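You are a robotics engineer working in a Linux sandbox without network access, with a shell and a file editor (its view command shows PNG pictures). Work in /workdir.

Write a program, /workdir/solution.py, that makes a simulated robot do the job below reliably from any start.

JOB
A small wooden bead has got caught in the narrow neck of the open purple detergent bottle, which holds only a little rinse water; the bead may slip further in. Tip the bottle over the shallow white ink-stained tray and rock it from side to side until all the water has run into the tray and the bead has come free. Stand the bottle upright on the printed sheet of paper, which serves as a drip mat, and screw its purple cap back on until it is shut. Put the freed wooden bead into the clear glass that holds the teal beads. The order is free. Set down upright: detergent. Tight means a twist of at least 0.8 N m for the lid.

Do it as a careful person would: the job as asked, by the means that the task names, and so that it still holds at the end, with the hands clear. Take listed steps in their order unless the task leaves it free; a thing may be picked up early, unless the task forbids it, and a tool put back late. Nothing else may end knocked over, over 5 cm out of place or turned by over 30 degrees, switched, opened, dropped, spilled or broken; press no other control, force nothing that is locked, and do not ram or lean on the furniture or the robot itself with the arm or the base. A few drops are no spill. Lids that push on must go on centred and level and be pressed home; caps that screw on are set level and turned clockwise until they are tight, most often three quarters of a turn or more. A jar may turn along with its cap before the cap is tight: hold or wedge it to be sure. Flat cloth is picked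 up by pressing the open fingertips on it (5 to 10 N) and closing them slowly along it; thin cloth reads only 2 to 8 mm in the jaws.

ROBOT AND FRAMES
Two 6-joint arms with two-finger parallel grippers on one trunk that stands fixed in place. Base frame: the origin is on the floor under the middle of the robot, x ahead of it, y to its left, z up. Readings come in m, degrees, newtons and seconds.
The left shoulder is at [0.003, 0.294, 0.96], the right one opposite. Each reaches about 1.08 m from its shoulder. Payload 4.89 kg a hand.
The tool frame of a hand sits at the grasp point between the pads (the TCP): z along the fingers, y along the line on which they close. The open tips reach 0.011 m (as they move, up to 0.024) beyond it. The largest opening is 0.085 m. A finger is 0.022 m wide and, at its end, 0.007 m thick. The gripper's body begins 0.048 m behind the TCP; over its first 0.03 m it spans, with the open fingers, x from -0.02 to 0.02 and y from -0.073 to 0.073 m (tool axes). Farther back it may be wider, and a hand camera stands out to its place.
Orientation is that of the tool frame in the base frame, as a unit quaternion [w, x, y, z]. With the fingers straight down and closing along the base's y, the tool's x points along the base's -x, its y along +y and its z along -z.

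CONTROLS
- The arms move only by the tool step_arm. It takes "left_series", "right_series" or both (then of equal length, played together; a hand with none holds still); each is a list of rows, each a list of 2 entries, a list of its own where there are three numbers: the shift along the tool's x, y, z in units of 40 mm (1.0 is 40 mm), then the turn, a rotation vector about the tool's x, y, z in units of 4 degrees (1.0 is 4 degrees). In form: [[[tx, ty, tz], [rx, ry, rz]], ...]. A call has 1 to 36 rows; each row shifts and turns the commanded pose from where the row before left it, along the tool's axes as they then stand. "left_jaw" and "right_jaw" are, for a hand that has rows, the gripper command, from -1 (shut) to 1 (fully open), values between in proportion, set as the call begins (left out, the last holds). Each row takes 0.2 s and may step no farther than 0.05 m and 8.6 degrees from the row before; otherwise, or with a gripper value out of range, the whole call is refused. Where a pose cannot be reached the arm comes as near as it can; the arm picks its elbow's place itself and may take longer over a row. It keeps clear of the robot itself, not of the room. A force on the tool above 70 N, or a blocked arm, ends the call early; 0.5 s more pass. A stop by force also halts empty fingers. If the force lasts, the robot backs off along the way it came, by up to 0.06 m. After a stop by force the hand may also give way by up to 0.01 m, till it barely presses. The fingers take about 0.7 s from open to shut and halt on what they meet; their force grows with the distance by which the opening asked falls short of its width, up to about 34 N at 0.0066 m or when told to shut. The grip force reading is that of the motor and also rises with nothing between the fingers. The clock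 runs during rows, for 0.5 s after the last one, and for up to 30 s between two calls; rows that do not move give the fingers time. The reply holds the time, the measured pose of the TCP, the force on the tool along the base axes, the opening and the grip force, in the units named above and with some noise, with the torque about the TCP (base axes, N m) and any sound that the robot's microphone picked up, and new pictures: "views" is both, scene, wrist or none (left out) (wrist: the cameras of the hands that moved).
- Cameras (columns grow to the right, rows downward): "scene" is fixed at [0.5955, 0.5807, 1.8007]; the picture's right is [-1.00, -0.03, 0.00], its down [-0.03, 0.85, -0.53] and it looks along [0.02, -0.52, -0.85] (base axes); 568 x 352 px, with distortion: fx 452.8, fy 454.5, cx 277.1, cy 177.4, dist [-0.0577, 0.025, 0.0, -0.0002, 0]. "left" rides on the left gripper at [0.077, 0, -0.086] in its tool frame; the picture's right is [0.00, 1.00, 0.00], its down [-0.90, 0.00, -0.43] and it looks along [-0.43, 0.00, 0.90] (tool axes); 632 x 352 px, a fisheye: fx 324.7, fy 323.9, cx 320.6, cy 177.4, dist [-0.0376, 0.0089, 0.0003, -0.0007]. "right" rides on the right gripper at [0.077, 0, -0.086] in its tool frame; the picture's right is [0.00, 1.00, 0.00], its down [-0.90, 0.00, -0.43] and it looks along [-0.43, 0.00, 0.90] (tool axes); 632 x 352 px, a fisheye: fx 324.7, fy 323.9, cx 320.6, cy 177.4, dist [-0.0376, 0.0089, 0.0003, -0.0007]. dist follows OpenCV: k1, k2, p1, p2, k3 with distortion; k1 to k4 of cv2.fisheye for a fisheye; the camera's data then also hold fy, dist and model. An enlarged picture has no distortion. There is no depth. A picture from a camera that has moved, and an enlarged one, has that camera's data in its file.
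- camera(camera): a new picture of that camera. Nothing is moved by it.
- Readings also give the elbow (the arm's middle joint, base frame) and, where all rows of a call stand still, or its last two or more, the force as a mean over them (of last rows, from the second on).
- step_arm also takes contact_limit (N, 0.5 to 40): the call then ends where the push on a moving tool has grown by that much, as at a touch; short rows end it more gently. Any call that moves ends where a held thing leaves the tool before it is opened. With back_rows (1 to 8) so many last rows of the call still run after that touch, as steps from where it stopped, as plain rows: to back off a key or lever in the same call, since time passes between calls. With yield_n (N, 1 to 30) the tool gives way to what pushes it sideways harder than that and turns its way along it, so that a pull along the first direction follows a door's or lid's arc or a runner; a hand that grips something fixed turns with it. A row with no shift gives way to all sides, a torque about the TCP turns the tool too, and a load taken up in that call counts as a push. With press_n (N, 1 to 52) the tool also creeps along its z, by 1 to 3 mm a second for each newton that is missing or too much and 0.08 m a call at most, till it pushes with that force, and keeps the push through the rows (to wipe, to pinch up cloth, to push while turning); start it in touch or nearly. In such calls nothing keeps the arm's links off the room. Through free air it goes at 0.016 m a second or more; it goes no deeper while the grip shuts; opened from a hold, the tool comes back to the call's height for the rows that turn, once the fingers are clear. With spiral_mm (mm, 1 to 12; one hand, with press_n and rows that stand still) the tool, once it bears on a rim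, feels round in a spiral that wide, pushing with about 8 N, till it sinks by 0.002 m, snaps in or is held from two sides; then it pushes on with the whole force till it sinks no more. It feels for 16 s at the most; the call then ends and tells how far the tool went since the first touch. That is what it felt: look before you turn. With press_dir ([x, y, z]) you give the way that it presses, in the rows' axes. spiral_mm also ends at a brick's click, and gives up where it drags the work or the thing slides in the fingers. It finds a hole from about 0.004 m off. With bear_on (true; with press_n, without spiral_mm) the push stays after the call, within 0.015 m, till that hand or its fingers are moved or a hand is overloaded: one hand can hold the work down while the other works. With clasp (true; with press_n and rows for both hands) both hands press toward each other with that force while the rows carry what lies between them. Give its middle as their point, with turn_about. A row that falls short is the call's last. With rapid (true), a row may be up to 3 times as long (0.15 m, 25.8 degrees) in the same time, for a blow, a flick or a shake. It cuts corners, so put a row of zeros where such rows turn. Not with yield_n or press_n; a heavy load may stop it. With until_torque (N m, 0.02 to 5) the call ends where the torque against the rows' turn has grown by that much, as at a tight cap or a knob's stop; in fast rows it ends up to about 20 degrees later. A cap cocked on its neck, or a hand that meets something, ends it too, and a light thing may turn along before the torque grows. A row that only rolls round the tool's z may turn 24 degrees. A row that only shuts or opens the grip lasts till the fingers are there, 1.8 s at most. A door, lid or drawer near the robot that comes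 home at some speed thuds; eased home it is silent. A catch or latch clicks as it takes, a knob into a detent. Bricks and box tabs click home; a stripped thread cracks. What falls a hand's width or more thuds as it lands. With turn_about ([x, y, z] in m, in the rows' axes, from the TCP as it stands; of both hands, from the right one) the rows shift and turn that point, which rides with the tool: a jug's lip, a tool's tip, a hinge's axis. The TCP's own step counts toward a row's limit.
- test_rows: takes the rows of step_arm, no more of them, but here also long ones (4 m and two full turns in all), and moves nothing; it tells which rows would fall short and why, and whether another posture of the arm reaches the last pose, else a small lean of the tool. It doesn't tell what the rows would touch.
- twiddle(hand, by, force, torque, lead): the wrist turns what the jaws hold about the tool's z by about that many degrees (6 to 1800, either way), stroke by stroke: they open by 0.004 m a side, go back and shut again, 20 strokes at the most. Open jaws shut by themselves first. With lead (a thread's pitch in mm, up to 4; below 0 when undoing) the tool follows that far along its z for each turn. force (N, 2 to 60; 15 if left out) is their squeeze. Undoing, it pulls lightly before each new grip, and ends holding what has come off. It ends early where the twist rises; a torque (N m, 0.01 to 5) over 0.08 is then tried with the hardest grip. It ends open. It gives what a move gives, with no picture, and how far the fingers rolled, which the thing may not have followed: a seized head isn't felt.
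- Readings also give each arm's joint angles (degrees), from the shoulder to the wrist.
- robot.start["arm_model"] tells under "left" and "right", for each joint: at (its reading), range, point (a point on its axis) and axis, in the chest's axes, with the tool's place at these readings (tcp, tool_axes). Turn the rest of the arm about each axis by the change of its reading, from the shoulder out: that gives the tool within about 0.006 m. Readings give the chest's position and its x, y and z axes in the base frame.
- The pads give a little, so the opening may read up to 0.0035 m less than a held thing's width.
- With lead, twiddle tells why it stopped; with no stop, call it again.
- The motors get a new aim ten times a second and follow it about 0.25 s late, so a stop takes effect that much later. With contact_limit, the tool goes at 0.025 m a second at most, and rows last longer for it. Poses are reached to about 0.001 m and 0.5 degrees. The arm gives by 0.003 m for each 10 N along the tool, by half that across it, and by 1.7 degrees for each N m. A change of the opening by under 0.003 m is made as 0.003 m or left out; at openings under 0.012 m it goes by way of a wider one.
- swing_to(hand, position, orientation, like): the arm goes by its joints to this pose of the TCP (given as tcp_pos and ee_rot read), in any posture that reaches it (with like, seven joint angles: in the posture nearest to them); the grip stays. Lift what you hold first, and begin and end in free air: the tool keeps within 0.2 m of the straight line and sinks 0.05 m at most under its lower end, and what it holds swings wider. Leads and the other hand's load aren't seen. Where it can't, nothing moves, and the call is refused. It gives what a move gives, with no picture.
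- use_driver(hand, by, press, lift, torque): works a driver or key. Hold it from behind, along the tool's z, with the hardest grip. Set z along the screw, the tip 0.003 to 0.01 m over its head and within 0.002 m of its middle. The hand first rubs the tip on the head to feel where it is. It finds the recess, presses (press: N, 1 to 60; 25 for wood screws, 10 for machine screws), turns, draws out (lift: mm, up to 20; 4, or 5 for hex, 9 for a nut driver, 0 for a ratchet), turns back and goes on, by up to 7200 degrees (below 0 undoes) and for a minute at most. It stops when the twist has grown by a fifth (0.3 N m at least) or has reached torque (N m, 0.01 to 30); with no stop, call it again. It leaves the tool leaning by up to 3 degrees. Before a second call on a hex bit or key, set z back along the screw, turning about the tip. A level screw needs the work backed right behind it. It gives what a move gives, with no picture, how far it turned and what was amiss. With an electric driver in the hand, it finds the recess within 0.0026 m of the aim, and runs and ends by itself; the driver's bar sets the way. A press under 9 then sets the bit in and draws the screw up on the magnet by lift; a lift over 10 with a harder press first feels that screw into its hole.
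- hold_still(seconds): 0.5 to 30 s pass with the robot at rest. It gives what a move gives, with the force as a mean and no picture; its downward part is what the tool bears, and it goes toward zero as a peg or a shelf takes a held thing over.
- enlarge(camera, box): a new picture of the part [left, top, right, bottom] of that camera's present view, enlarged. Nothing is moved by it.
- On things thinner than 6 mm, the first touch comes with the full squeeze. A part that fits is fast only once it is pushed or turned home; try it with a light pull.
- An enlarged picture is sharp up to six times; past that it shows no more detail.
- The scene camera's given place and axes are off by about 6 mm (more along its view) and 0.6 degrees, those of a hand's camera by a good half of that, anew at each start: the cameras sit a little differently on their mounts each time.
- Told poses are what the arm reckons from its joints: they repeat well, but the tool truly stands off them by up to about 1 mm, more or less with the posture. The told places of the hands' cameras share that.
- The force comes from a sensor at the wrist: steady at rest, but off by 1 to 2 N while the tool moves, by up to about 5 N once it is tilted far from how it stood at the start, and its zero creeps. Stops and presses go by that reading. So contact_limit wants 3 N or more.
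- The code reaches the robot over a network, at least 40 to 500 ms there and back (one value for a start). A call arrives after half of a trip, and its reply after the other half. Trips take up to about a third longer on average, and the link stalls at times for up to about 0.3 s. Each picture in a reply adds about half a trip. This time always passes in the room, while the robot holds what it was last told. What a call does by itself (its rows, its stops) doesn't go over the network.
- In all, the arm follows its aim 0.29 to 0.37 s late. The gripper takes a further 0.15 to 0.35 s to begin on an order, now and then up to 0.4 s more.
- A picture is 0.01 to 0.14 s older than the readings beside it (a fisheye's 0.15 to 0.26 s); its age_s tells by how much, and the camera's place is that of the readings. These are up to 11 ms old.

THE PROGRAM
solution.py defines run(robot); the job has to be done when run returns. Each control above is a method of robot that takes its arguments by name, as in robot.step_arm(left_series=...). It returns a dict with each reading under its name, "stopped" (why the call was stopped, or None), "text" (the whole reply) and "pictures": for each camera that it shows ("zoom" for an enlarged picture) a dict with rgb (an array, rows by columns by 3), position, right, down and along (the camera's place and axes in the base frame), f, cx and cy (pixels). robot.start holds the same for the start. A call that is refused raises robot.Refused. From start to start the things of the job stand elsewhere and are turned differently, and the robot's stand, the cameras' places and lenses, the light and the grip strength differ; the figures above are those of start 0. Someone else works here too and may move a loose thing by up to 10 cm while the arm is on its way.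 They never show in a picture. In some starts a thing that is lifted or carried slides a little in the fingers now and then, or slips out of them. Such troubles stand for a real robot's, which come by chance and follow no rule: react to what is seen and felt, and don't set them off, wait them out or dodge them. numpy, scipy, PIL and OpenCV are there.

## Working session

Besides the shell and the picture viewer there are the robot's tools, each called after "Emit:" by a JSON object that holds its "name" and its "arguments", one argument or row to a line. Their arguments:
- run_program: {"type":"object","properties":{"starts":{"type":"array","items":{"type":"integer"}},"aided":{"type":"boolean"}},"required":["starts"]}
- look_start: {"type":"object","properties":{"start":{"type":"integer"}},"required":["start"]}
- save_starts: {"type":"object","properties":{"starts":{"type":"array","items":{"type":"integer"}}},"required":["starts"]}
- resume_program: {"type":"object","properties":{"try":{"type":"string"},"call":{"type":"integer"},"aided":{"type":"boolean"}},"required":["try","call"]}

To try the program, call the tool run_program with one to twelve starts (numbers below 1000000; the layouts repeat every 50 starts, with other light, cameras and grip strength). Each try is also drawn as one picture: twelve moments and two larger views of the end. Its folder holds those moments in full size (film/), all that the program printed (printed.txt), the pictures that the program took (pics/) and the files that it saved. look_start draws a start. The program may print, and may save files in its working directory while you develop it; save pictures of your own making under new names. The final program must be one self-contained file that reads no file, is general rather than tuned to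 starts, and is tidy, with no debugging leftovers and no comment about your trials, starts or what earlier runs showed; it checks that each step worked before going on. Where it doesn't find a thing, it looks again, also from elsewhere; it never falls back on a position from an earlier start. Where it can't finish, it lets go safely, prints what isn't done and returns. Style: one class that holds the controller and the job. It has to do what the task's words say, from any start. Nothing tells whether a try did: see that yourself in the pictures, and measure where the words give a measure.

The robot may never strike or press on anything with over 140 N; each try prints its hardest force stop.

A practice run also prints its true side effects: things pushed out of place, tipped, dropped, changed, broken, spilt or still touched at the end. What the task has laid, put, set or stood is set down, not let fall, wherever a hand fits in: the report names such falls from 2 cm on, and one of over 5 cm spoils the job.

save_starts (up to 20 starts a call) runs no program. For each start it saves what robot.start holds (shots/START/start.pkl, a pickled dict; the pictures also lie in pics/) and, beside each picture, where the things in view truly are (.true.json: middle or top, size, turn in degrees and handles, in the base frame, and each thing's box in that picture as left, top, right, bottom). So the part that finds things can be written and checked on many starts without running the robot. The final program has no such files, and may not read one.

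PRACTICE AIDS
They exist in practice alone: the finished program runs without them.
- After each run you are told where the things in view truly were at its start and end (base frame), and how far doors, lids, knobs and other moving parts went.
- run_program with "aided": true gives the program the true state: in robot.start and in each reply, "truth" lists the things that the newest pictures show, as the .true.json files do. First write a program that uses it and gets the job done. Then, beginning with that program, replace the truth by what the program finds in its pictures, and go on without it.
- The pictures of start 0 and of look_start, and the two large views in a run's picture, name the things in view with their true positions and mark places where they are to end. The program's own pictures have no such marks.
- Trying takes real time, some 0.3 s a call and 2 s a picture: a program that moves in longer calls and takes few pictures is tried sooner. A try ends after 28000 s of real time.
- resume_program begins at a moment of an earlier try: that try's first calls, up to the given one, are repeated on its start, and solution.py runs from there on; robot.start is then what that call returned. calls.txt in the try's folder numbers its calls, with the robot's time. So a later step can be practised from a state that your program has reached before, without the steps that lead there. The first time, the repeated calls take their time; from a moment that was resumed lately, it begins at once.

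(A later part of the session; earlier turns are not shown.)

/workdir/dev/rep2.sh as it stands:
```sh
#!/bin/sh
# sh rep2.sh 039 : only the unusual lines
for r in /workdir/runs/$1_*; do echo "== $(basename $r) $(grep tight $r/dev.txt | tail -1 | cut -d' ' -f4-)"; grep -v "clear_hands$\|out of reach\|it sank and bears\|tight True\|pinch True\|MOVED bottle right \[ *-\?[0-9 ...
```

```bash
cd /workdir/dev; sh rep2.sh 043 10
```

```text
== 043_start101 True -98 0.97 0.2471 spirals 0
[117 340s] MOVED bottle right [-35.  -3.  -4.] tilt 16 and_on_paper/carry_to_paper/carry_to_any
[117 340s] MOVED paper None [ 34. -81.   0.] tilt None and_on_paper/carry_to_paper/carry_to_any
[119 340s] GRIP right bottle  [ 8.  5. 35.]
[120 346s] MOVED bottle right [14. -4.  9.] tilt 1 stand_on_paper/set_down/hover
[120 346s] MOVED paper None [15. 32.  0.] tilt None stand_on_paper/set_down/hover
== 043_start102 True -100 1.07 0.2471 spirals 0
== 043_start103 True -101 1.11 0.2454 spirals 1
[146 380s] MOVED bead left [-4.  1. -5.] tilt 90 move_bead
== 043_start104 True -98 1.01 0.2472 spirals 1
== 043_start107 True -104 0.98 0.2465 spirals 1
[39 117s] MOVED bottle right [-36.   7.  -7.] tilt 18 empty_bottle/pour
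== 043_start111 True -107 1.07 0.2477 spirals 1
[38 110s] MOVED bottle right [-42.   7. -13.] tilt 17 empty_bottle/pour
[48 132s] MOVED bottle None [-3. -7. -3.] tilt 0 clear_hands/stand_bottle/set_down/let_go
[175 476s] TEXT move_bead/go_to_any ['heard: thud']
== 043_start112 True -101 1.03 0.2468 spirals 1
[39 112s] MOVED bottle right [-11.  -0.  -3.] tilt 9 empty_bottle/pour
[142 410s] pinch False [51. 30.] over 16.8 w 0.0 pitch 90
== 043_start113 True -109 1.04 0.2484 spirals 1
== 043_start116 True -97 1.05 0.2457 spirals 1
== 043_start119 True -102 1.07 0.2463 spirals 1
[60 156s] TEXT empty_bottle/pour ['heard: thud', 'stopped in row 14 (right hand): the held thing left the tool; the commanded pose is now th
[60 156s] MOVED bottle right [ 46. -83.  88.] tilt 90 empty_bottle/pour
[60 156s] MOVED tray None [-22.   9.   0.] tilt 0 empty_bottle/pour
[61 158s] MOVED bottle right [ -3. -11. -14.] tilt 90 empty_bottle/pour
[67 178s] OFF bottle [-7. -3. -1.] -116 0.73
[69 183s] OFF bottle [-6. -3. -1.] -166 0.74
[69 183s] has_moved tray [-25.   7.   0.]
[75 198s] MISS bottle 0.36
[77 208s] OFF bottle [-3. -4. -1.] -62 0.81
[109 296s] OFF cap [-5. -8. -0.] 0 0.86
== 043_start121 True -100 1.09 0.2468 spirals 1
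[4 7s] OFF tray [-11.   2.   0.] 0 0.59
[4 7s] OFF glass [-9. -3.  0.] 0 0.84
== 043_start130 True -101 1.07 0.2478 spirals 1
[33 90s] MOVED bottle right [-15.  -0. -10.] tilt 0 empty_bottle/lift_bottle/hover
[117 335s] MOVED bottle right [-23.   1. -14.] tilt 2 stand_on_paper/lift_bottle/hover
```

```bash
cd /workdir; wc -l src/*.py; ls runs | tail -30
```

```text
  248 src/a_geometry.py
  273 src/b_vision.py
  374 src/c_control.py
  643 src/e_job.py
  117 src/z_dev.py
 1655 total
041_start125
041_start126
041_start127
041_start128
041_start129
041_start6
042_start100
042_start127
042_start130
042_start131
042_start132
042_start133
042_start134
042_start135
042_start136
042_start137
042_start138
042_start139
043_start101
043_start102
043_start103
043_start104
043_start107
043_start111
043_start112
043_start113
043_start116
043_start119
043_start121
043_start130
```

```bash
cd /workdir; cat src/e_job.py | head -420
```

```text
    # ------------------------------------------------------------ taking hold and letting go

    def reach_for(self, hand, name, grip, opening=OPEN):
        """Goes to stand off a grip on a thing and looks again; tells whether the thing is still there."""
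        planned = self.at[name] @ grip
        self.set_jaws(hand, opening)
        self.go_to_any(hand, (planned @ shifted(z=-STANDOFF))[None])
        if not self.locate(name, self.look(*sorted({hand, 'left'}))):
            return False
        shift, turn = steps_of(np.array([planned, self.at[name] @ grip]))
        return np.linalg.norm(shift) < 0.015 and np.linalg.norm(turn) < 10

    def close_on(self, hand, name, grip, width):
        """Moves in from the standoff and grips; tells whether the fingers hold something of that width."""
        pose, opening = self.pose_of(name), min(self.opening(hand), OPEN)
        goal = pose @ grip
        back = goal @ shifted(z=place(np.linalg.inv(goal) @ self.tool(hand))[2])
        if not self.follow(hand, [back, goal @ shifted(z=-0.03)], 0.4) and not self.follow(
                hand, [goal], 0.15, contact_limit=8):
            self.set_jaws(hand, 0)
            if abs(self.opening(hand) - width) < 0.006:
                self.held[hand] = name, np.linalg.inv(pose) @ self.tool(hand)
                self.at.pop(name, None)
                return True
            self.set_jaws(hand, opening)
        self.move(hand, [back], 0.4)
        return False

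    def let_go(self, hand, opening=OPEN, standoff=STANDOFF):
        """Opens the fingers and draws them back."""
        name, pose = self.held[hand][0], self.held_pose(hand)
        self.held[hand] = None
        if name != 'cap' or not self.capped:
            lies = self.holds(hand) and name in LYING and not upright(pose)
            self.at[name] = pose if lies else standing(*middle_of(name, pose)[:2], yaw_of(pose))
            if name in LYING and not self.holds(hand):
                self.fallen.add(name)
        self.set_jaws(hand, opening)
        self.move(hand, [self.tool(hand) @ shifted(z=-standoff)], 0.4)

    def hover(self, hand, lift=CARRY_LIFT):
        """Holds the thing in a hand upright just above the desk."""
        pose = self.held_pose(hand)
        self.move(hand, [standing(*place(pose)[:2], yaw_of(pose), lift) @ self.held[hand][1]], 0.15)

    def set_down(self, hand, opening=OPEN):
        """Sets the held thing on the desk below the hand."""
        if self.held[hand][0] == 'bottle' and (hand == 'right' or 'bottle' in self.fallen):
            self.check_grip(hand, self.look(hand))
        if upright(self.held_pose(hand)):
            self.hover(hand)
        if not self.touch_down(hand, CARRY_LIFT + 0.015):
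            raise RuntimeError(f'the {self.held[hand][0]} did not meet the desk')
        self.let_go(hand, opening)

    def plan_transfer(self, hand, name, spots, costs, width, opening, grips, grip_costs):
        """The cheapest grip and spot with which a hand can move a thing; None if there are none."""
        def room_at(poses, **world):
            fingers = self.room(hand, poses, (name,), opening, (), **world)
            return np.where(fingers > 0.002, self.approach_room(hand, poses, name, opening, **world), -1)

        room = room_at(self.at[name] @ grips)
        start = shifted(z=CARRY_LIFT if upright(self.at[name]) else FALLEN_LIFT) @ self.at[name]
        lifted = shifted(z=CARRY_LIFT)
        grips, cost = grips[room > 0.004], costs[:, None] + (grip_costs + 150 * np.maximum(0.025 - room, 0))[room > 0.004]
        for share in np.linspace(0, 1, 5):
            joints = joints_for(hand, between(start, lifted @ spots, share)[:, None] @ grips)
            cost[~(allowed(joints, 6) & (joints[..., 2] > 18 + 12 * share))] = np.inf
        spot, grip = np.unravel_index(np.argsort(cost, axis=None)[:min(np.isfinite(cost).sum(), 4000)], cost.shape)
        able = room_at(spots[spot] @ grips[grip], things={name: FAR}) > 0.012
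        for spot, grip in list(zip(spots[spot[able]], grips[grip[able]]))[:60]:
            if (room_at((spot @ grip)[None], things={name: spot}) > 0.005
                    and self.carry_route(hand, (name, grip), start, lifted @ spot, opening=width) is not None):
                return grip, spot
        return None

    def transfer(self, name, spots, costs, *holds):
        """Tries to move a thing to one of the spots, by whichever hand and way of holding; tells if there was a way."""
        if self.held['left']:
            raise RuntimeError(f'no hand is free for the {name}')
        for (width, opening, grips, grip_costs), hand in itertools.product(holds, ('left', 'right')):
            self.park(OTHER[hand])
            plan = self.plan_transfer(hand, name, spots, costs, width, opening, grips, grip_costs)
            if plan:
                break
        else:
            return False
        grip, spot = plan
        if self.reach_for(hand, name, grip, opening) and self.close_on(hand, name, grip, width):
            lift = CARRY_LIFT if upright(self.held_pose(hand)) else FALLEN_LIFT
            self.move(hand, [shifted(z=lift) @ self.tool(hand)], 0.15)
            if name == 'bottle' and name in self.fallen:
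                self.check_grip(hand, self.look(hand))
            path = self.carry_route(hand, self.held[hand], self.held_pose(hand), shifted(z=CARRY_LIFT) @ spot)
            self.move(hand, [shifted(z=CARRY_LIFT - lift) @ self.tool(hand)] if path is None else path, 0.5)
            self.set_down(hand, opening)
        if hand == 'right':
            self.park(hand)
        return True

    # ------------------------------------------------------------ handling the bottle

    def turn_bottle(self):
        """Stands the bottle with its handle toward the right hand; a fallen one is best held aslant by the handle."""
        bottle = self.at['bottle']
        spots, room = self.bottle_spots()
        costs = (6 * np.linalg.norm(place(spots) - place(bottle), axis=1) + turn_between(bottle, spots) / 150
                 + np.abs(joints_for('right', spots @ HANDLE_GRIP)[:, 4] + 90) / 100 + 40 * np.maximum(0.05 - room, 0))
        heading, pitch, roll = grid(np.arange(0, 360, 15), (0, 18, 35, 55, 70), (0, 180))
        grips = shifted(z=RIM_Z + 0.008) @ pointing(heading, pitch) @ turned('z', roll) @ shifted(z=-0.003)
        neck = 2 * CAP_R if self.capped else NECK_WIDTH, OPEN, grips, np.abs(pitch - 55) / 30
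        heading, pitch, roll = grid((125, 138, 180, 222, 235), (5, 25), (0, 180))
        grips = shifted(HANDLE_LINE[1, 0], 0, HANDLE_Z) @ pointing(heading, pitch) @ turned('z', roll) @ shifted(z=-0.003)
        handle = HANDLE_WIDTH, 0.046, grips, pitch / 30
        if not self.transfer('bottle', spots, costs, *((neck, handle) if upright(bottle) else (handle, neck))):
            raise RuntimeError('no way to move the bottle')

    def grip_handle(self):
        """The right hand takes the bottle by its handle where it was last seen; tells whether that worked."""
        if (self.approach_room('right', (self.at['bottle'] @ HANDLE_GRIP)[None], 'bottle') < 0.012
                or not self.reach_for('right', 'bottle', HANDLE_GRIP)
                or not self.close_on('right', 'bottle', HANDLE_GRIP, HANDLE_WIDTH)):
            return False
        pictures = self.look('left', 'right')
        self.check_grip('right', pictures, stands=True)
        self.look_round(pictures[:1])
        return True

    def take_handle(self):
        """Finds the bottle, turns its handle into reach if need be, and takes it while the left camera looks on."""
        for _ in range(8):
            way = joints_for('right', self.at['bottle'] @ HANDLE_GRIP @ shifted(z=np.array([0, -STANDOFF])))
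            self.look_round(self.search('bottle', 0.36, 70, other=np.vstack([way[allowed(way)], self.joints('right')])))
            if (not upright(self.at['bottle'])
                    or self.approach_room('right', (self.at['bottle'] @ HANDLE_GRIP)[None], 'bottle', other=()) < 0.015):
                self.turn_bottle()
            elif self.grip_handle():
                return
        raise RuntimeError('could not take the bottle by its handle')

    def lift_bottle(self, lift=CARRY_LIFT):
        """Lifts the bottle till it hangs upright at that height, however it slides in the fingers."""
        for _ in range(4):
            self.hover('right', lift)
            self.check_grip('right', self.look('right'))
            if apply(self.held_pose('right'), SKINS['bottle'])[:, 2].min() > DESK_Z + lift - 0.007:
                return
        raise RuntimeError('the bottle keeps sliding in the fingers')

    def make_way(self, path, target):
        """Takes the left arm out of the right one's path, if possible to where it can look on."""
        if self.room('right', path, spare=0).min() < min(0.02, self.room('right', path, spare=0, other=()).min()):
            try:
                self.view('desk', target, 0.5, 55, joints_for('right', path))
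            except RuntimeError:
                self.park('left')

    def carry_to_any(self, spots, lift=CARRY_LIFT):
        """The right hand carries the bottle to the first spot that it has a way to; tells whether there was one."""
        for spot in spots:
            path = self.carry_route('right', self.held['right'], self.held_pose('right'), shifted(z=lift) @ spot, other=())
            if path is not None:
                self.make_way(path[::-4], place(spot))
                self.move('right', path, 0.5)
                return True
        return False

    def stand_bottle(self, *needs):
        """The right hand stands the bottle on a free spot of the desk that meets as many of the needs as it can."""
        spots, room = self.bottle_spots()
        cost = (2 * np.linalg.norm(place(spots) - place(self.held_pose('right')), axis=1) + 40 * np.maximum(0.05 - room, 0)
                + np.abs(joints_for('right', spots @ HANDLE_GRIP)[:, 4] + 90) / 100)
        if self.can_cap in needs:
            cost += np.maximum(45 - np.nan_to_num(joints_for('left', spots @ ABOVE_NECK)[:, 2]), 0) / 20
        for count in range(len(needs), -1, -1):
            if self.carry_to_any(spot for spot in spots[np.argsort(cost)] if all(need(spot) for need in reversed(needs[:count]))):
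                self.set_down('right')
                self.park('right')
                return
        raise RuntimeError('no free place to stand the bottle')

    # ------------------------------------------------------------ emptying the bottle

    def tipped(self, course, roll, swing, height):
        """Tool poses with the bottle rolled over by roll and swung about its spout, which is at height over the tray.

        course is the tray's middle, the hand's heading, the side that it rolls to, and how far it points down.
        """
        middle, heading, side, pitch = course
        roll, swing = np.broadcast_arrays(roll, swing)
        lean = np.interp(roll, (0, 70, 115, 155), (0, pitch, pitch, 10))
        bottle = turned('z', heading + 180 + swing) @ turned('y', -lean) @ turned('x', side * roll) @ shifted(z=-SPOUT_Z)
        spout = middle - np.interp(roll, (105, 140), (0.02, 0))[:, None] * bottle[:, :2, 2]
        return shifted(*spout.T, DESK_Z + height) @ bottle @ self.held['right'][1]

    def spout_heights(self, course):
        """For each of the rolls, the least height of the spout that keeps the hand and the bottle off the things."""
        skin = apply(np.linalg.inv(self.held['right'][1]), SKINS['bottle'])
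        balls = np.concatenate([LINK_BALLS[3], finger_balls(HANDLE_WIDTH), np.pad(skin, ((0, 0), (0, 1)))])
        heights = np.zeros(len(ROLLS))
        for swing in (0, -ROCK_SWING, ROCK_SWING):
            centres = apply(self.tipped(course, ROLLS, swing * (ROLLS > BEAD_ROLL - 6), 0), balls[:, :3])
            for name in ('desk', 'furniture', 'tray', 'glass', 'cap'):
                margin = 0.016 if name in ('desk', 'tray') else 0.02
                lift = lift_over(BLOCKS[name], apply(np.linalg.inv(self.at[name]), centres), balls[:, 3] + margin)
                heights = np.maximum(heights, lift.max(1))
        for index in range(len(ROLLS) - 2, -1, -1):
            heights[index] = max(heights[index], heights[index + 1] - 0.012)
        for index in range(1, len(ROLLS)):
            heights[index] = max(heights[index], heights[index - 1] - 0.03)
        return heights + np.interp(ROLLS, (50, 90), (0.035, 0))

    def pour_poses(self, course, roll, swing=0.0):
        return self.tipped(course, roll, swing, np.interp(roll, ROLLS, self.spout_heights(course)))

    def plan_pour(self):
        """The course that pours from lowest over the tray, and the path to its start."""
        options, middle, grip = [], place(self.at['tray'])[:2], self.held['right'][1]
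        for heading, side, pitch in zip(*grid(np.arange(-30, 120, 10), (-1, 1), (3, 12, 25, 40))):
            course = middle, heading, side, pitch
            if not allowed(joints_for('right', self.tipped(course, ROLLS[15:], 0, 0.08))).all():
                continue
            rocked = self.pour_poses(course, *grid((BEAD_ROLL, POUR_ROLL - 10), (-ROCK_SWING, ROCK_SWING)))
            room = min(self.room_along('right', self.pour_poses(course, ROLLS), 8, other=()).min(),
                       self.room('right', rocked, other=()).min())
            if room > 0.012:
                lengthwise = abs(np.sin(np.radians(heading - yaw_of(self.at['tray']))))
                height = np.interp((103, 103, 135, 150), ROLLS, self.spout_heights(course)).mean()
                options.append((height - 0.008 * lengthwise, len(options), course))
        for _, _, course in sorted(options)[:12]:
            start = self.pour_poses(course, [0.0])[0] @ np.linalg.inv(grip)
            path = self.carry_route('right', self.held['right'], self.held_pose('right'), start, other=())
            if path is not None:
                return course, path
        raise RuntimeError('no room to tip the bottle over the tray')

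    def tip(self, course, roll, pace):
        """Rolls the bottle on from where it is."""
        rolls = np.linspace(0, POUR_ROLL, 168)
        alike = (self.tipped(course, rolls, 0, 0)[:, :3, :3] * self.tool('right')[:3, :3]).sum((1, 2))
        self.move('right', self.pour_poses(course, np.linspace(rolls[alike.argmax()], roll, 24)), pace)

    def check_aim(self, course):
        """Makes sure that the tray is still in its place, and that the bottle has not slid too far to go on."""
        pictures, held = self.look('left', 'right'), self.held['right']
        if self.has_moved('tray', pictures[:1]):
            raise RuntimeError('the tray has been moved')
        seen = self.check_grip('right', pictures[1:])
        slide = apply(HANDLE_GRIP @ np.linalg.inv(self.held['right'][1]), SKINS['bottle']) - SKINS['bottle']
        if (not seen or np.linalg.norm(slide, axis=1).mean() > 0.03
                or self.room_along('right', self.pour_poses(course, ROLLS), 0).min() < 0):
            self.held['right'] = held       # so that the hand goes back the way it came
            raise RuntimeError('the bottle has slid in the fingers')

    def pour(self):
        """Tips the held bottle over the tray and rocks it, first for the bead and then for the water."""
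        course, path = self.plan_pour()
        poses = np.concatenate([path[::8], self.pour_poses(course, np.linspace(0, POUR_ROLL, 6))])
        self.view('tray', place(self.at['tray']), 0.42, 60, joints_for('right', poses),
                  joints_for('right', self.pour_poses(course, (70, BEAD_ROLL))))
        self.check_aim(course)
        self.move('right', path, 0.5)
        wave, swell = np.sin(np.linspace(0, 4 * np.pi, 49)), np.sin(np.linspace(0, 2 * np.pi, 49)) ** 2
        try:
            for roll, pace in ((70, 0.6), (90, 0.4), (BEAD_ROLL, 0.2), (126, 0.2), (145, 0.2), (POUR_ROLL, 0.2)):
                self.check_aim(course)
                self.tip(course, roll, pace)
                if roll == BEAD_ROLL:
                    self.move('right', self.pour_poses(course, BEAD_ROLL, ROCK_SWING * wave), 0.5)
            self.move('right', self.pour_poses(course, POUR_ROLL - 25 * swell, ROCK_SWING * wave), 0.7)
            self.emptied = True
        finally:
            if self.holds('right'):
                self.tip(course, 0, 0.55)
                self.check_grip('right', self.look('right'))

    def empty_bottle(self):
        if not self.emptied:
            self.search('tray', 0.35, 75)
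            self.take_handle()
            self.lift_bottle()
            self.pour()
            self.stand_bottle(self.can_fetch_cap, self.can_cap)
        try:
            self.at.setdefault('bead', self.at['tray'])
            self.search('bead', 0.25, 85)
        except RuntimeError:
            self.emptied = False        # the bead may still be in the bottle
            raise

    # ------------------------------------------------------------ capping

    def can_fetch_cap(self, spot):
        """Whether, with the bottle at spot, the left hand can get at the cap and the right one at the handle."""
        return (self.approach_room('right', (spot @ HANDLE_GRIP)[None], 'bottle', other=(), things={'bottle': spot}) > 0.018
                and self.ways_to_cap(CAP_GRIPS, spot) >= 4)

    def can_cap(self, spot):
        """Whether the left hand can work from above on a bottle that the right hand holds at spot."""
        world = {'things': {'bottle': spot}, 'other': joints_for('right', spot @ HANDLE_GRIP)[None]}
        return (allowed(world['other']) and joints_for('left', spot @ ABOVE_NECK)[2] > 22 and np.sort(
            self.room('left', spot @ shifted(z=RIM_Z) @ CAP_GRIPS, ('bottle', 'cap'), OPEN, (), **world))[2] > 0.012)

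    def make_sure(self, *needs):
        """Stands the bottle elsewhere unless its place meets the first of the needs."""
        if not needs[0](self.at['bottle']):
            self.take_handle()
            self.lift_bottle()
            self.stand_bottle(*needs)

    def take_cap(self):
        for _ in range(6):
            self.search('cap', 0.3, 80)
            room = self.approach_room('left', self.at['cap'] @ CAP_GRIPS, 'cap')
            roll = np.abs(joints_for('left', self.at['cap'] @ CAP_GRIPS)[:, 5] - self.joints('left')[5])
            grip = CAP_GRIPS[np.argmax(np.where(room > 0, np.minimum(room, 0.04) - roll / 1e4, -1))]
            if room.max() > 0.008 and self.reach_for('left', 'cap', grip) and self.close_on('left', 'cap', grip, 2 * CAP_R):
                return
        raise RuntimeError('could not pick up the cap')

    def lift_cap(self):
        """Lifts the cap on a slant away from the desk's edge, as far as there is room."""
        self.move('left', [shifted(z=CARRY_LIFT) @ self.tool('left')], 0.4)
        (x, y), share = grid(*[np.linspace(-0.15, 0.15, 11)] * 2), np.linspace(0.2, 1, 5)[:, None]
        ways = shifted(share * x, share * y, share * STANDOFF) @ self.tool('left')
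        cost = (4 * np.abs(0.2 - self.over_desk(place(ways[-1]))) + np.hypot(x, y)
                + 100 * np.maximum(0.04 - self.room('left', ways, spare=10), 0).mean(0))
        self.move('left', ways[:, cost.argmin()], 0.5)

    def wound_back(self, height, grip):
        """The left tool's pose with the cap level at height on the bottle's axis, and its last joint wound back."""
        cap = standing(*place(self.pose_of('bottle') @ shifted(z=RIM_Z))[:2], 0, height)
        return cap @ turned('z', WOUND_BACK - joints_for('left', cap @ grip)[5]) @ grip

    def cap_height(self):
        return place(self.held_pose('left'))[2] - DESK_Z

    def lift_cap_off(self):
        self.move('left', [shifted(z=SPOUT_Z + 0.025 - self.cap_height()) @ self.tool('left')], 0.3, contact_limit=15)
        self.capped = False

    def bring_cap(self):
        """The left hand brings the cap over the neck, and the right one takes the handle."""
        if self.can_cap(self.at['bottle']):
            self.go_to_any('left', self.wound_back(SPOUT_Z + 0.025, self.held['left'][1])[None])
            if self.grip_handle():
                return
        self.make_sure(self.can_cap)
        self.take_handle()
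        self.go_to_any('left', self.wound_back(SPOUT_Z + 0.025, self.held['left'][1])[None])

    def seat_cap(self):
        """Sets the cap on the neck, down to the thread."""
        for _ in range(4):
            pictures = self.look('left', 'right')
            self.check_grip('left', pictures[:1])
            self.check_grip('right', pictures, stands=True)
            self.move('left', [self.wound_back(SPOUT_Z + above, self.held['left'][1]) for above in (0.025, 0.008)], 0.2)
            self.touch_down('left', 0.05)
            if self.cap_height() > RIM_Z + 0.008:
                self.play('left', [STILL] * 10, press_n=8, spiral_mm=7)
            if abs(self.cap_height() - RIM_Z) < 0.008 and self.holds('left'):
                self.capped = True
                return
            self.lift_cap_off()
        raise RuntimeError('the cap did not go on the neck')

    def regrip_cap(self):
        """Takes hold of the cap on the neck."""
        grip = np.linalg.inv(self.pose_of('cap')) @ self.wound_back(CAP_SHUT_Z, CAP_GRIPS[0])
        self.set_jaws('left', OPEN)
        self.go_to_any('left', (self.pose_of('cap') @ grip @ shifted(z=-0.06))[None])
        if not self.close_on('left', 'cap', grip, 2 * CAP_R):
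            self.capped = False
            raise RuntimeError('the cap is not on the neck')

    def turn_cap(self):
        """Turns the cap clockwise as far as the wrist goes; tells whether it has become tight."""
        self.play('left', [STILL] * 2)
        idle, axis = self.now['left_moment'][2], place(np.linalg.inv(self.held['left'][1])).tolist()
        self.play('left', [[[0, 0, 0], [0, 0, 2.5]]] * int((self.joints('left')[5] + WOUND_BACK) / 10),
                  press_n=8, until_torque=0.3, turn_about=axis)
        while self.now['left_moment'][2] - idle < TIGHT and self.joints('left')[5] > -WOUND_BACK and self.holds('left'):
            self.play('left', [[[0, 0, 0], [0, 0, 0.75]], STILL], turn_about=axis)
        return self.now['left_moment'][2] - idle >= TIGHT

    def cap_bottle(self):
        fresh = not self.capped
        if fresh:
            self.search('cap', 0.3, 80)
            self.make_sure(self.can_fetch_cap, self.can_cap)
            self.take_cap()
            self.lift_cap()
            self.bring_cap()
            self.seat_cap()
        else:
            self.make_sure(self.can_cap)
            self.take_handle()
        for stroke in range(3):
            if not self.held['left']:
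                self.regrip_cap()
            tight, turn = self.turn_cap(), WOUND_BACK - self.joints('left')[5]
            if tight and fresh and stroke == 0 and turn < 150:
                self.move('left', self.held_pose('left') @ turned('z', np.linspace(0, turn, 24)) @ self.held['left'][1])
                self.lift_cap_off()
                raise RuntimeError('the cap was cocked on the neck')
            self.let_go('left', standoff=0.06)
            if tight:
                return
        raise RuntimeError('the cap did not get tight')

    # ------------------------------------------------------------ the paper

    def overhang(self, poses):
        """How far the foot of the bottle reaches over the paper's edge; negative where it lies within."""
        return (np.abs(apply(np.linalg.inv(self.at['paper']) @ poses, SKINS['bottle'])[..., :2]) - PAPER_HALF).max((-1, -2))

    def carry_to_paper(self):
        x, y, yaw = grid(np.arange(-0.04, 0.05, 0.02), np.arange(-0.04, 0.05, 0.02), np.arange(140, 280, 10))
        spots = standing(*place(self.at['paper'] @ shifted(x, y)).T[:2], yaw)
```

```bash
cd /workdir; sed -n 420,650p src/e_job.py
```

```text
        spots = standing(*place(self.at['paper'] @ shifted(x, y)).T[:2], yaw)
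        free = np.minimum(self.approach_room('right', spots @ HANDLE_GRIP, 'bottle', other=()),
                          self.room_around('right', apply(spots, SKINS['bottle']), 0, ('bottle', 'desk'), other=()).min(1))
        cost = (30 * np.hypot(x, y) + 30 * self.overhang(spots)
                + np.maximum(35 - joints_for('right', spots @ HANDLE_GRIP)[:, 2], 0) / 20)
        if not self.carry_to_any(spots[free > 0.02][np.argsort(cost[free > 0.02])][:12], PAPER_LIFT):
            raise RuntimeError('no way to the paper')

    def stand_on_paper(self):
        if not self.held['right']:
            self.take_handle()
        self.look_round(self.search('paper', 0.55, 50))
        self.lift_bottle(PAPER_LIFT)
        self.carry_to_paper()
        if self.has_moved('paper', self.look('left'), 0.7):
            self.carry_to_paper()
        self.set_down('right')
        pictures = self.look('left', 'right')
        self.has_moved('paper', pictures[:1], 0.7)
        if not self.locate('bottle', pictures) or self.overhang(self.at['bottle']) > 0.01:
            raise RuntimeError('the bottle does not stand on the paper')
        self.park('right')

    # ------------------------------------------------------------ the bead

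    def over_foot(self, poses):
        """How high the fingertips are above what the bead lies on."""
        return apply(poses, FINGERTIPS)[..., 2].min(-1) - place(self.at['bead'])[2] + BEAD_R

    def bead_grips(self):
        """Tool poses round the bead, and their costs: best from straight above, centred, and far from the tray's wall."""
        heading, pitch, aside = grid(np.arange(0, 360, 10), (90, 70, 110, 45), (0, -0.005, 0.005))
        poses = self.at['bead'] @ pointing(heading, pitch) @ shifted(aside, 0, -0.016)
        lift = np.maximum(0.002 - self.over_foot(poses), 0)
        poses = shifted(z=lift) @ poses
        outside = beside(BLOCKS['tray'], apply(np.linalg.inv(self.at['tray']) @ poses, FINGERTIPS))[..., 0]
        wall = (-outside if self.inside('tray', self.at['bead']) else outside).min(1)
        cost = 400 * (np.maximum(0.014 - wall, 0) + lift) + 120 * np.abs(aside) + np.abs(pitch - 90) / 15
        clear = self.approach_room('left', poses, 'tray', BEAD_OPENING, 0.05) > 0.008
        return poses[clear], cost[clear]

    def roll_bead(self):
        """Rolls the bead away from the tray's wall, under the shut fingertips."""
        x, y, _ = place(self.at['tray']) - place(self.at['bead'])
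        heading = np.degrees(np.arctan2(y, x)) + (0 if self.inside('tray', self.at['bead']) else 180)
        away = shifted(*place(self.at['bead'])) @ turned('z', heading)
        self.move('left', [shifted(z=0.025) @ self.tool('left')], 0.3)
        self.set_jaws('left', 0)
        self.go_to_any('left', away @ shifted(-0.007, 0, 0.047) @ pointing((0, 180), 90))
        if self.touch_down('left', 0.018, 3):
            self.move('left', [shifted(*0.028 * away[:2, 0], -0.001) @ self.tool('left')], 0.1)

    def pinch_bead(self):
        """Shuts the fingers on the bead, unless the tray's rim keeps them from it; tells whether they hold it."""
        poses, cost = self.bead_grips()
        grip = np.linalg.inv(self.at['bead']) @ poses[self.go_to_any('left', poses @ shifted(z=-0.05), cost)]
        if not self.locate('bead', self.look('left'), 0.02):
            return False
        self.move('left', shifted(z=np.array([0.03, 0.016])) @ self.at['bead'] @ grip, 0.3)
        self.touch_down('left', 0.027, 3)
        if self.over_foot(self.tool('left')) > 0.007:
            self.roll_bead()
            return False
        self.move('left', [shifted(z=0.0035) @ self.tool('left')], 0.2)
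        self.set_jaws('left', 0)
        return self.holds('left')

    def take_bead(self):
        """Picks the bead up; tells False if it lies in the glass already."""
        for _ in range(8):
            self.set_jaws('left', BEAD_OPENING)
            pictures = self.search('bead', 0.25, 85)
            self.locate('tray', pictures)
            self.has_moved('glass', pictures)
            if self.inside('glass', self.at['bead']):
                return False
            if self.pinch_bead():
                self.held['left'] = 'bead', np.linalg.inv(self.at['bead']) @ self.tool('left')
            self.move('left', [shifted(z=0.04) @ self.tool('left')], 0.3)
            if self.held['left']:
                return True
        raise RuntimeError('could not pick up the bead')

    def move_bead(self):
        self.search('glass', 0.3, 80)
        if not self.take_bead():
            return
        for _ in range(3):
            planned = self.at['glass']
            poses = planned @ shifted(z=GLASS_H + 0.05) @ pointing(np.arange(0, 360, 15), 90)
            room = np.minimum(self.room('left', poses), self.room('left', poses @ shifted(z=0.07), ('glass',)))
            self.go_to_any('left', poses[room > 0.015])
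            if not self.locate('glass', self.look('left')):
                self.search('glass', 0.3, 80)
            elif np.linalg.norm(place(self.at['glass']) - place(planned)) < 0.02:
                break
        else:
            raise RuntimeError('could not get over the glass')
        pose = self.tool('left')
        pose[:2, 3] = place(self.at['glass'])[:2]
        self.move('left', [pose, pose @ shifted(z=0.04)], 0.3)
        self.touch_down('left', 0.06, 3)
        self.move('left', [shifted(z=0.003) @ self.tool('left')], 0.2)
        if not self.holds('left') or place(self.held_pose('left'))[2] > DESK_Z + GLASS_H - 0.02:
            raise RuntimeError('the bead did not get down into the glass')
        self.let_go('left', 0.025, 0.12)
        if self.locate('bead', self.look('left')) and not self.inside('glass', self.at['bead']):
            raise RuntimeError('the bead lies beside the glass')

    # ------------------------------------------------------------ things that have fallen

    def ways_to_cap(self, grips, bottle, hands=('left',)):
        """How many of some grips on the cap are clear, with the bottle at a given pose."""
        return np.sum([self.approach_room(hand, self.at['cap'] @ grips, 'cap', other=(), things={'bottle': bottle}) > 0.018
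                       for hand in hands])

    def free_cap(self):
        """Stands the bottle where it is not in the way to the fallen cap."""
        before, most = self.at['bottle'], self.ways_to_cap(CAP_SLANTS, FAR, OTHER)
        if not most:
            raise RuntimeError('the cap lies out of reach')
        self.make_sure(lambda spot: np.linalg.norm(place(spot) - place(before)) > 0.15,
                       lambda spot: self.ways_to_cap(CAP_SLANTS, spot, OTHER) >= 0.9 * most)

    def turn_cap_over(self):
        """Stands the cap on its open end; if that is too far a turn, lays it where a slanting hand can take it next."""
        spots = (self.cap_spots()[:48, None] @ turned('z', np.arange(0, 360, 30))).reshape(-1, 4, 4)
        room = self.approach_room('left', spots @ LYING['cap'] @ CAP_SLANTS[:2, None], 'cap', other=(), things={'cap': FAR})
        laid = spots[room.max(0) > 0.015, None] @ LYING['cap'] @ turned('z', np.arange(0, 180, 30))
        spots = np.concatenate([spots, laid.reshape(-1, 4, 4)])
        costs = (turn_between(self.at['cap'], spots) / 150 + 2 * np.linalg.norm(place(spots) - place(self.at['cap']), axis=1)
                 + 6 * ~upright(spots))
        if not self.transfer('cap', spots, costs, (2 * CAP_R, OPEN, CAP_SLANTS, 0)):
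            self.free_cap()

    def stand_up(self):
        """Finds what has fallen, and stands it upright again."""
        for name in sorted(self.fallen):
            for _ in range(8):
                self.look_round(self.search(name, 0.36, 75))
                if upright(self.at[name]) and (name == 'bottle' or self.ways_to_cap(CAP_GRIPS, FAR) >= 4):
                    self.fallen.remove(name)
                    break
                self.turn_cap_over() if name == 'cap' else self.turn_bottle()
            else:
                raise RuntimeError(f'could not stand the {name} up')

    # ------------------------------------------------------------ the whole job

    def survey(self):
        """Finds the desk, and on it the things that the arms have to mind."""
        x, y, yaw = grid(np.arange(-0.15, 0.25, 0.02), np.arange(-0.15, 0.2, 0.02), np.arange(-8, 9, 2))
        corners = standing(0.27, 0.295, -45) @ shifted(x, y) @ turned('z', yaw)
        for aside in (0, 15, -15):
            for hand in ('right', 'left'):
                pose = shifted(*place(SURVEY[hand])) @ turned('z', aside) @ shifted(*-place(SURVEY[hand])) @ SURVEY[hand]
                self.call('swing_to', hand=hand, position=place(pose).tolist(),
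                          orientation=np.roll(Rotation.from_matrix(pose[:3, :3]).as_quat(), 1).tolist(),
                          like=np.insert(joints_for(hand, pose), 2, 0).tolist())
            pictures = self.look('left', 'right')
            desk, score = match('desk', pictures[:1], corners, 0.02)
            if score > 0.6:
                self.at['desk'] = self.at['furniture'] = desk
                break
        else:
            raise RuntimeError('the desk is nowhere to be seen')
        for name, count in (('bottle', 2), ('cap', 2), ('tray', 1), ('glass', 1)):
            self.locate(name, pictures[:count], ANYWHERE)
        for name in ('bottle', 'cap', 'tray', 'glass'):
            if name not in self.at:
                self.search(name, 0.45, 70)

    def put_aside(self):
        """Lays the cap on a free place of the desk, or the bead into the tray."""
        name, grip = self.held['left']
        if name == 'bead':
            spots = self.at['tray'] @ shifted(z=TRAY_FLOOR + BEAD_R) @ turned('z', np.arange(0, 360, 30))
        else:
            spots = (self.cap_spots()[:, None] @ turned('z', np.arange(0, 360, 60))).reshape(-1, 4, 4)
        poses = shifted(z=0.04) @ spots @ grip
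        room = self.room('left', poses, ('desk', 'tray') if name == 'bead' else ('desk',), OPEN)
        self.go_to_any('left', poses[room > 0.03], -40 * np.minimum(room[room > 0.03], 0.08))
        self.touch_down('left', 0.06, 3)
        self.let_go('left', BEAD_OPENING if name == 'bead' else OPEN)

    def clear_hands(self):
        """Sets down what the hands hold, and takes them out of the way."""
        for hand in ('left', 'right'):
            if self.held[hand] and (not self.holds(hand) or self.held[hand][0] == 'cap' and self.capped):
                self.let_go(hand, standoff=0.06)
            elif self.held[hand] and not upright(self.held_pose(hand)) and self.held[hand][0] in self.fallen:
                self.set_down(hand)
            elif self.held[hand] and self.held[hand][0] != 'bottle':
                self.put_aside()
            elif self.held[hand] and place(self.held_pose(hand))[2] < DESK_Z + 0.004:
                self.let_go(hand)
            elif self.held[hand]:
                self.set_down(hand) if hand == 'left' else self.stand_bottle()
        for hand in ('left', 'right'):
            self.park(hand)

    def run(self):
        steps = [(self.survey, 'finding the things'), (self.empty_bottle, 'emptying the bottle into the tray'),
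                 (self.cap_bottle, 'screwing the cap on'), (self.stand_on_paper, 'standing the bottle on the paper'),
                 (self.move_bead, 'putting the bead into the glass'), (self.clear_hands, 'taking the hands away')]
        failures = 0
        while steps and failures < 5:
            try:
                if failures:
                    self.clear_hands()
                    self.stand_up()
                steps[0][0]()
                steps, failures = steps[1:], 0
            except Exception as trouble:
                print(f'Trouble in {steps[0][1]}: {trouble}.')
                failures += 1
        if steps:
                self.clear_hands()
            print('Not done:', '; '.join(text for _, text in steps) + '.')


def run(robot):
    Job(robot).run()
```

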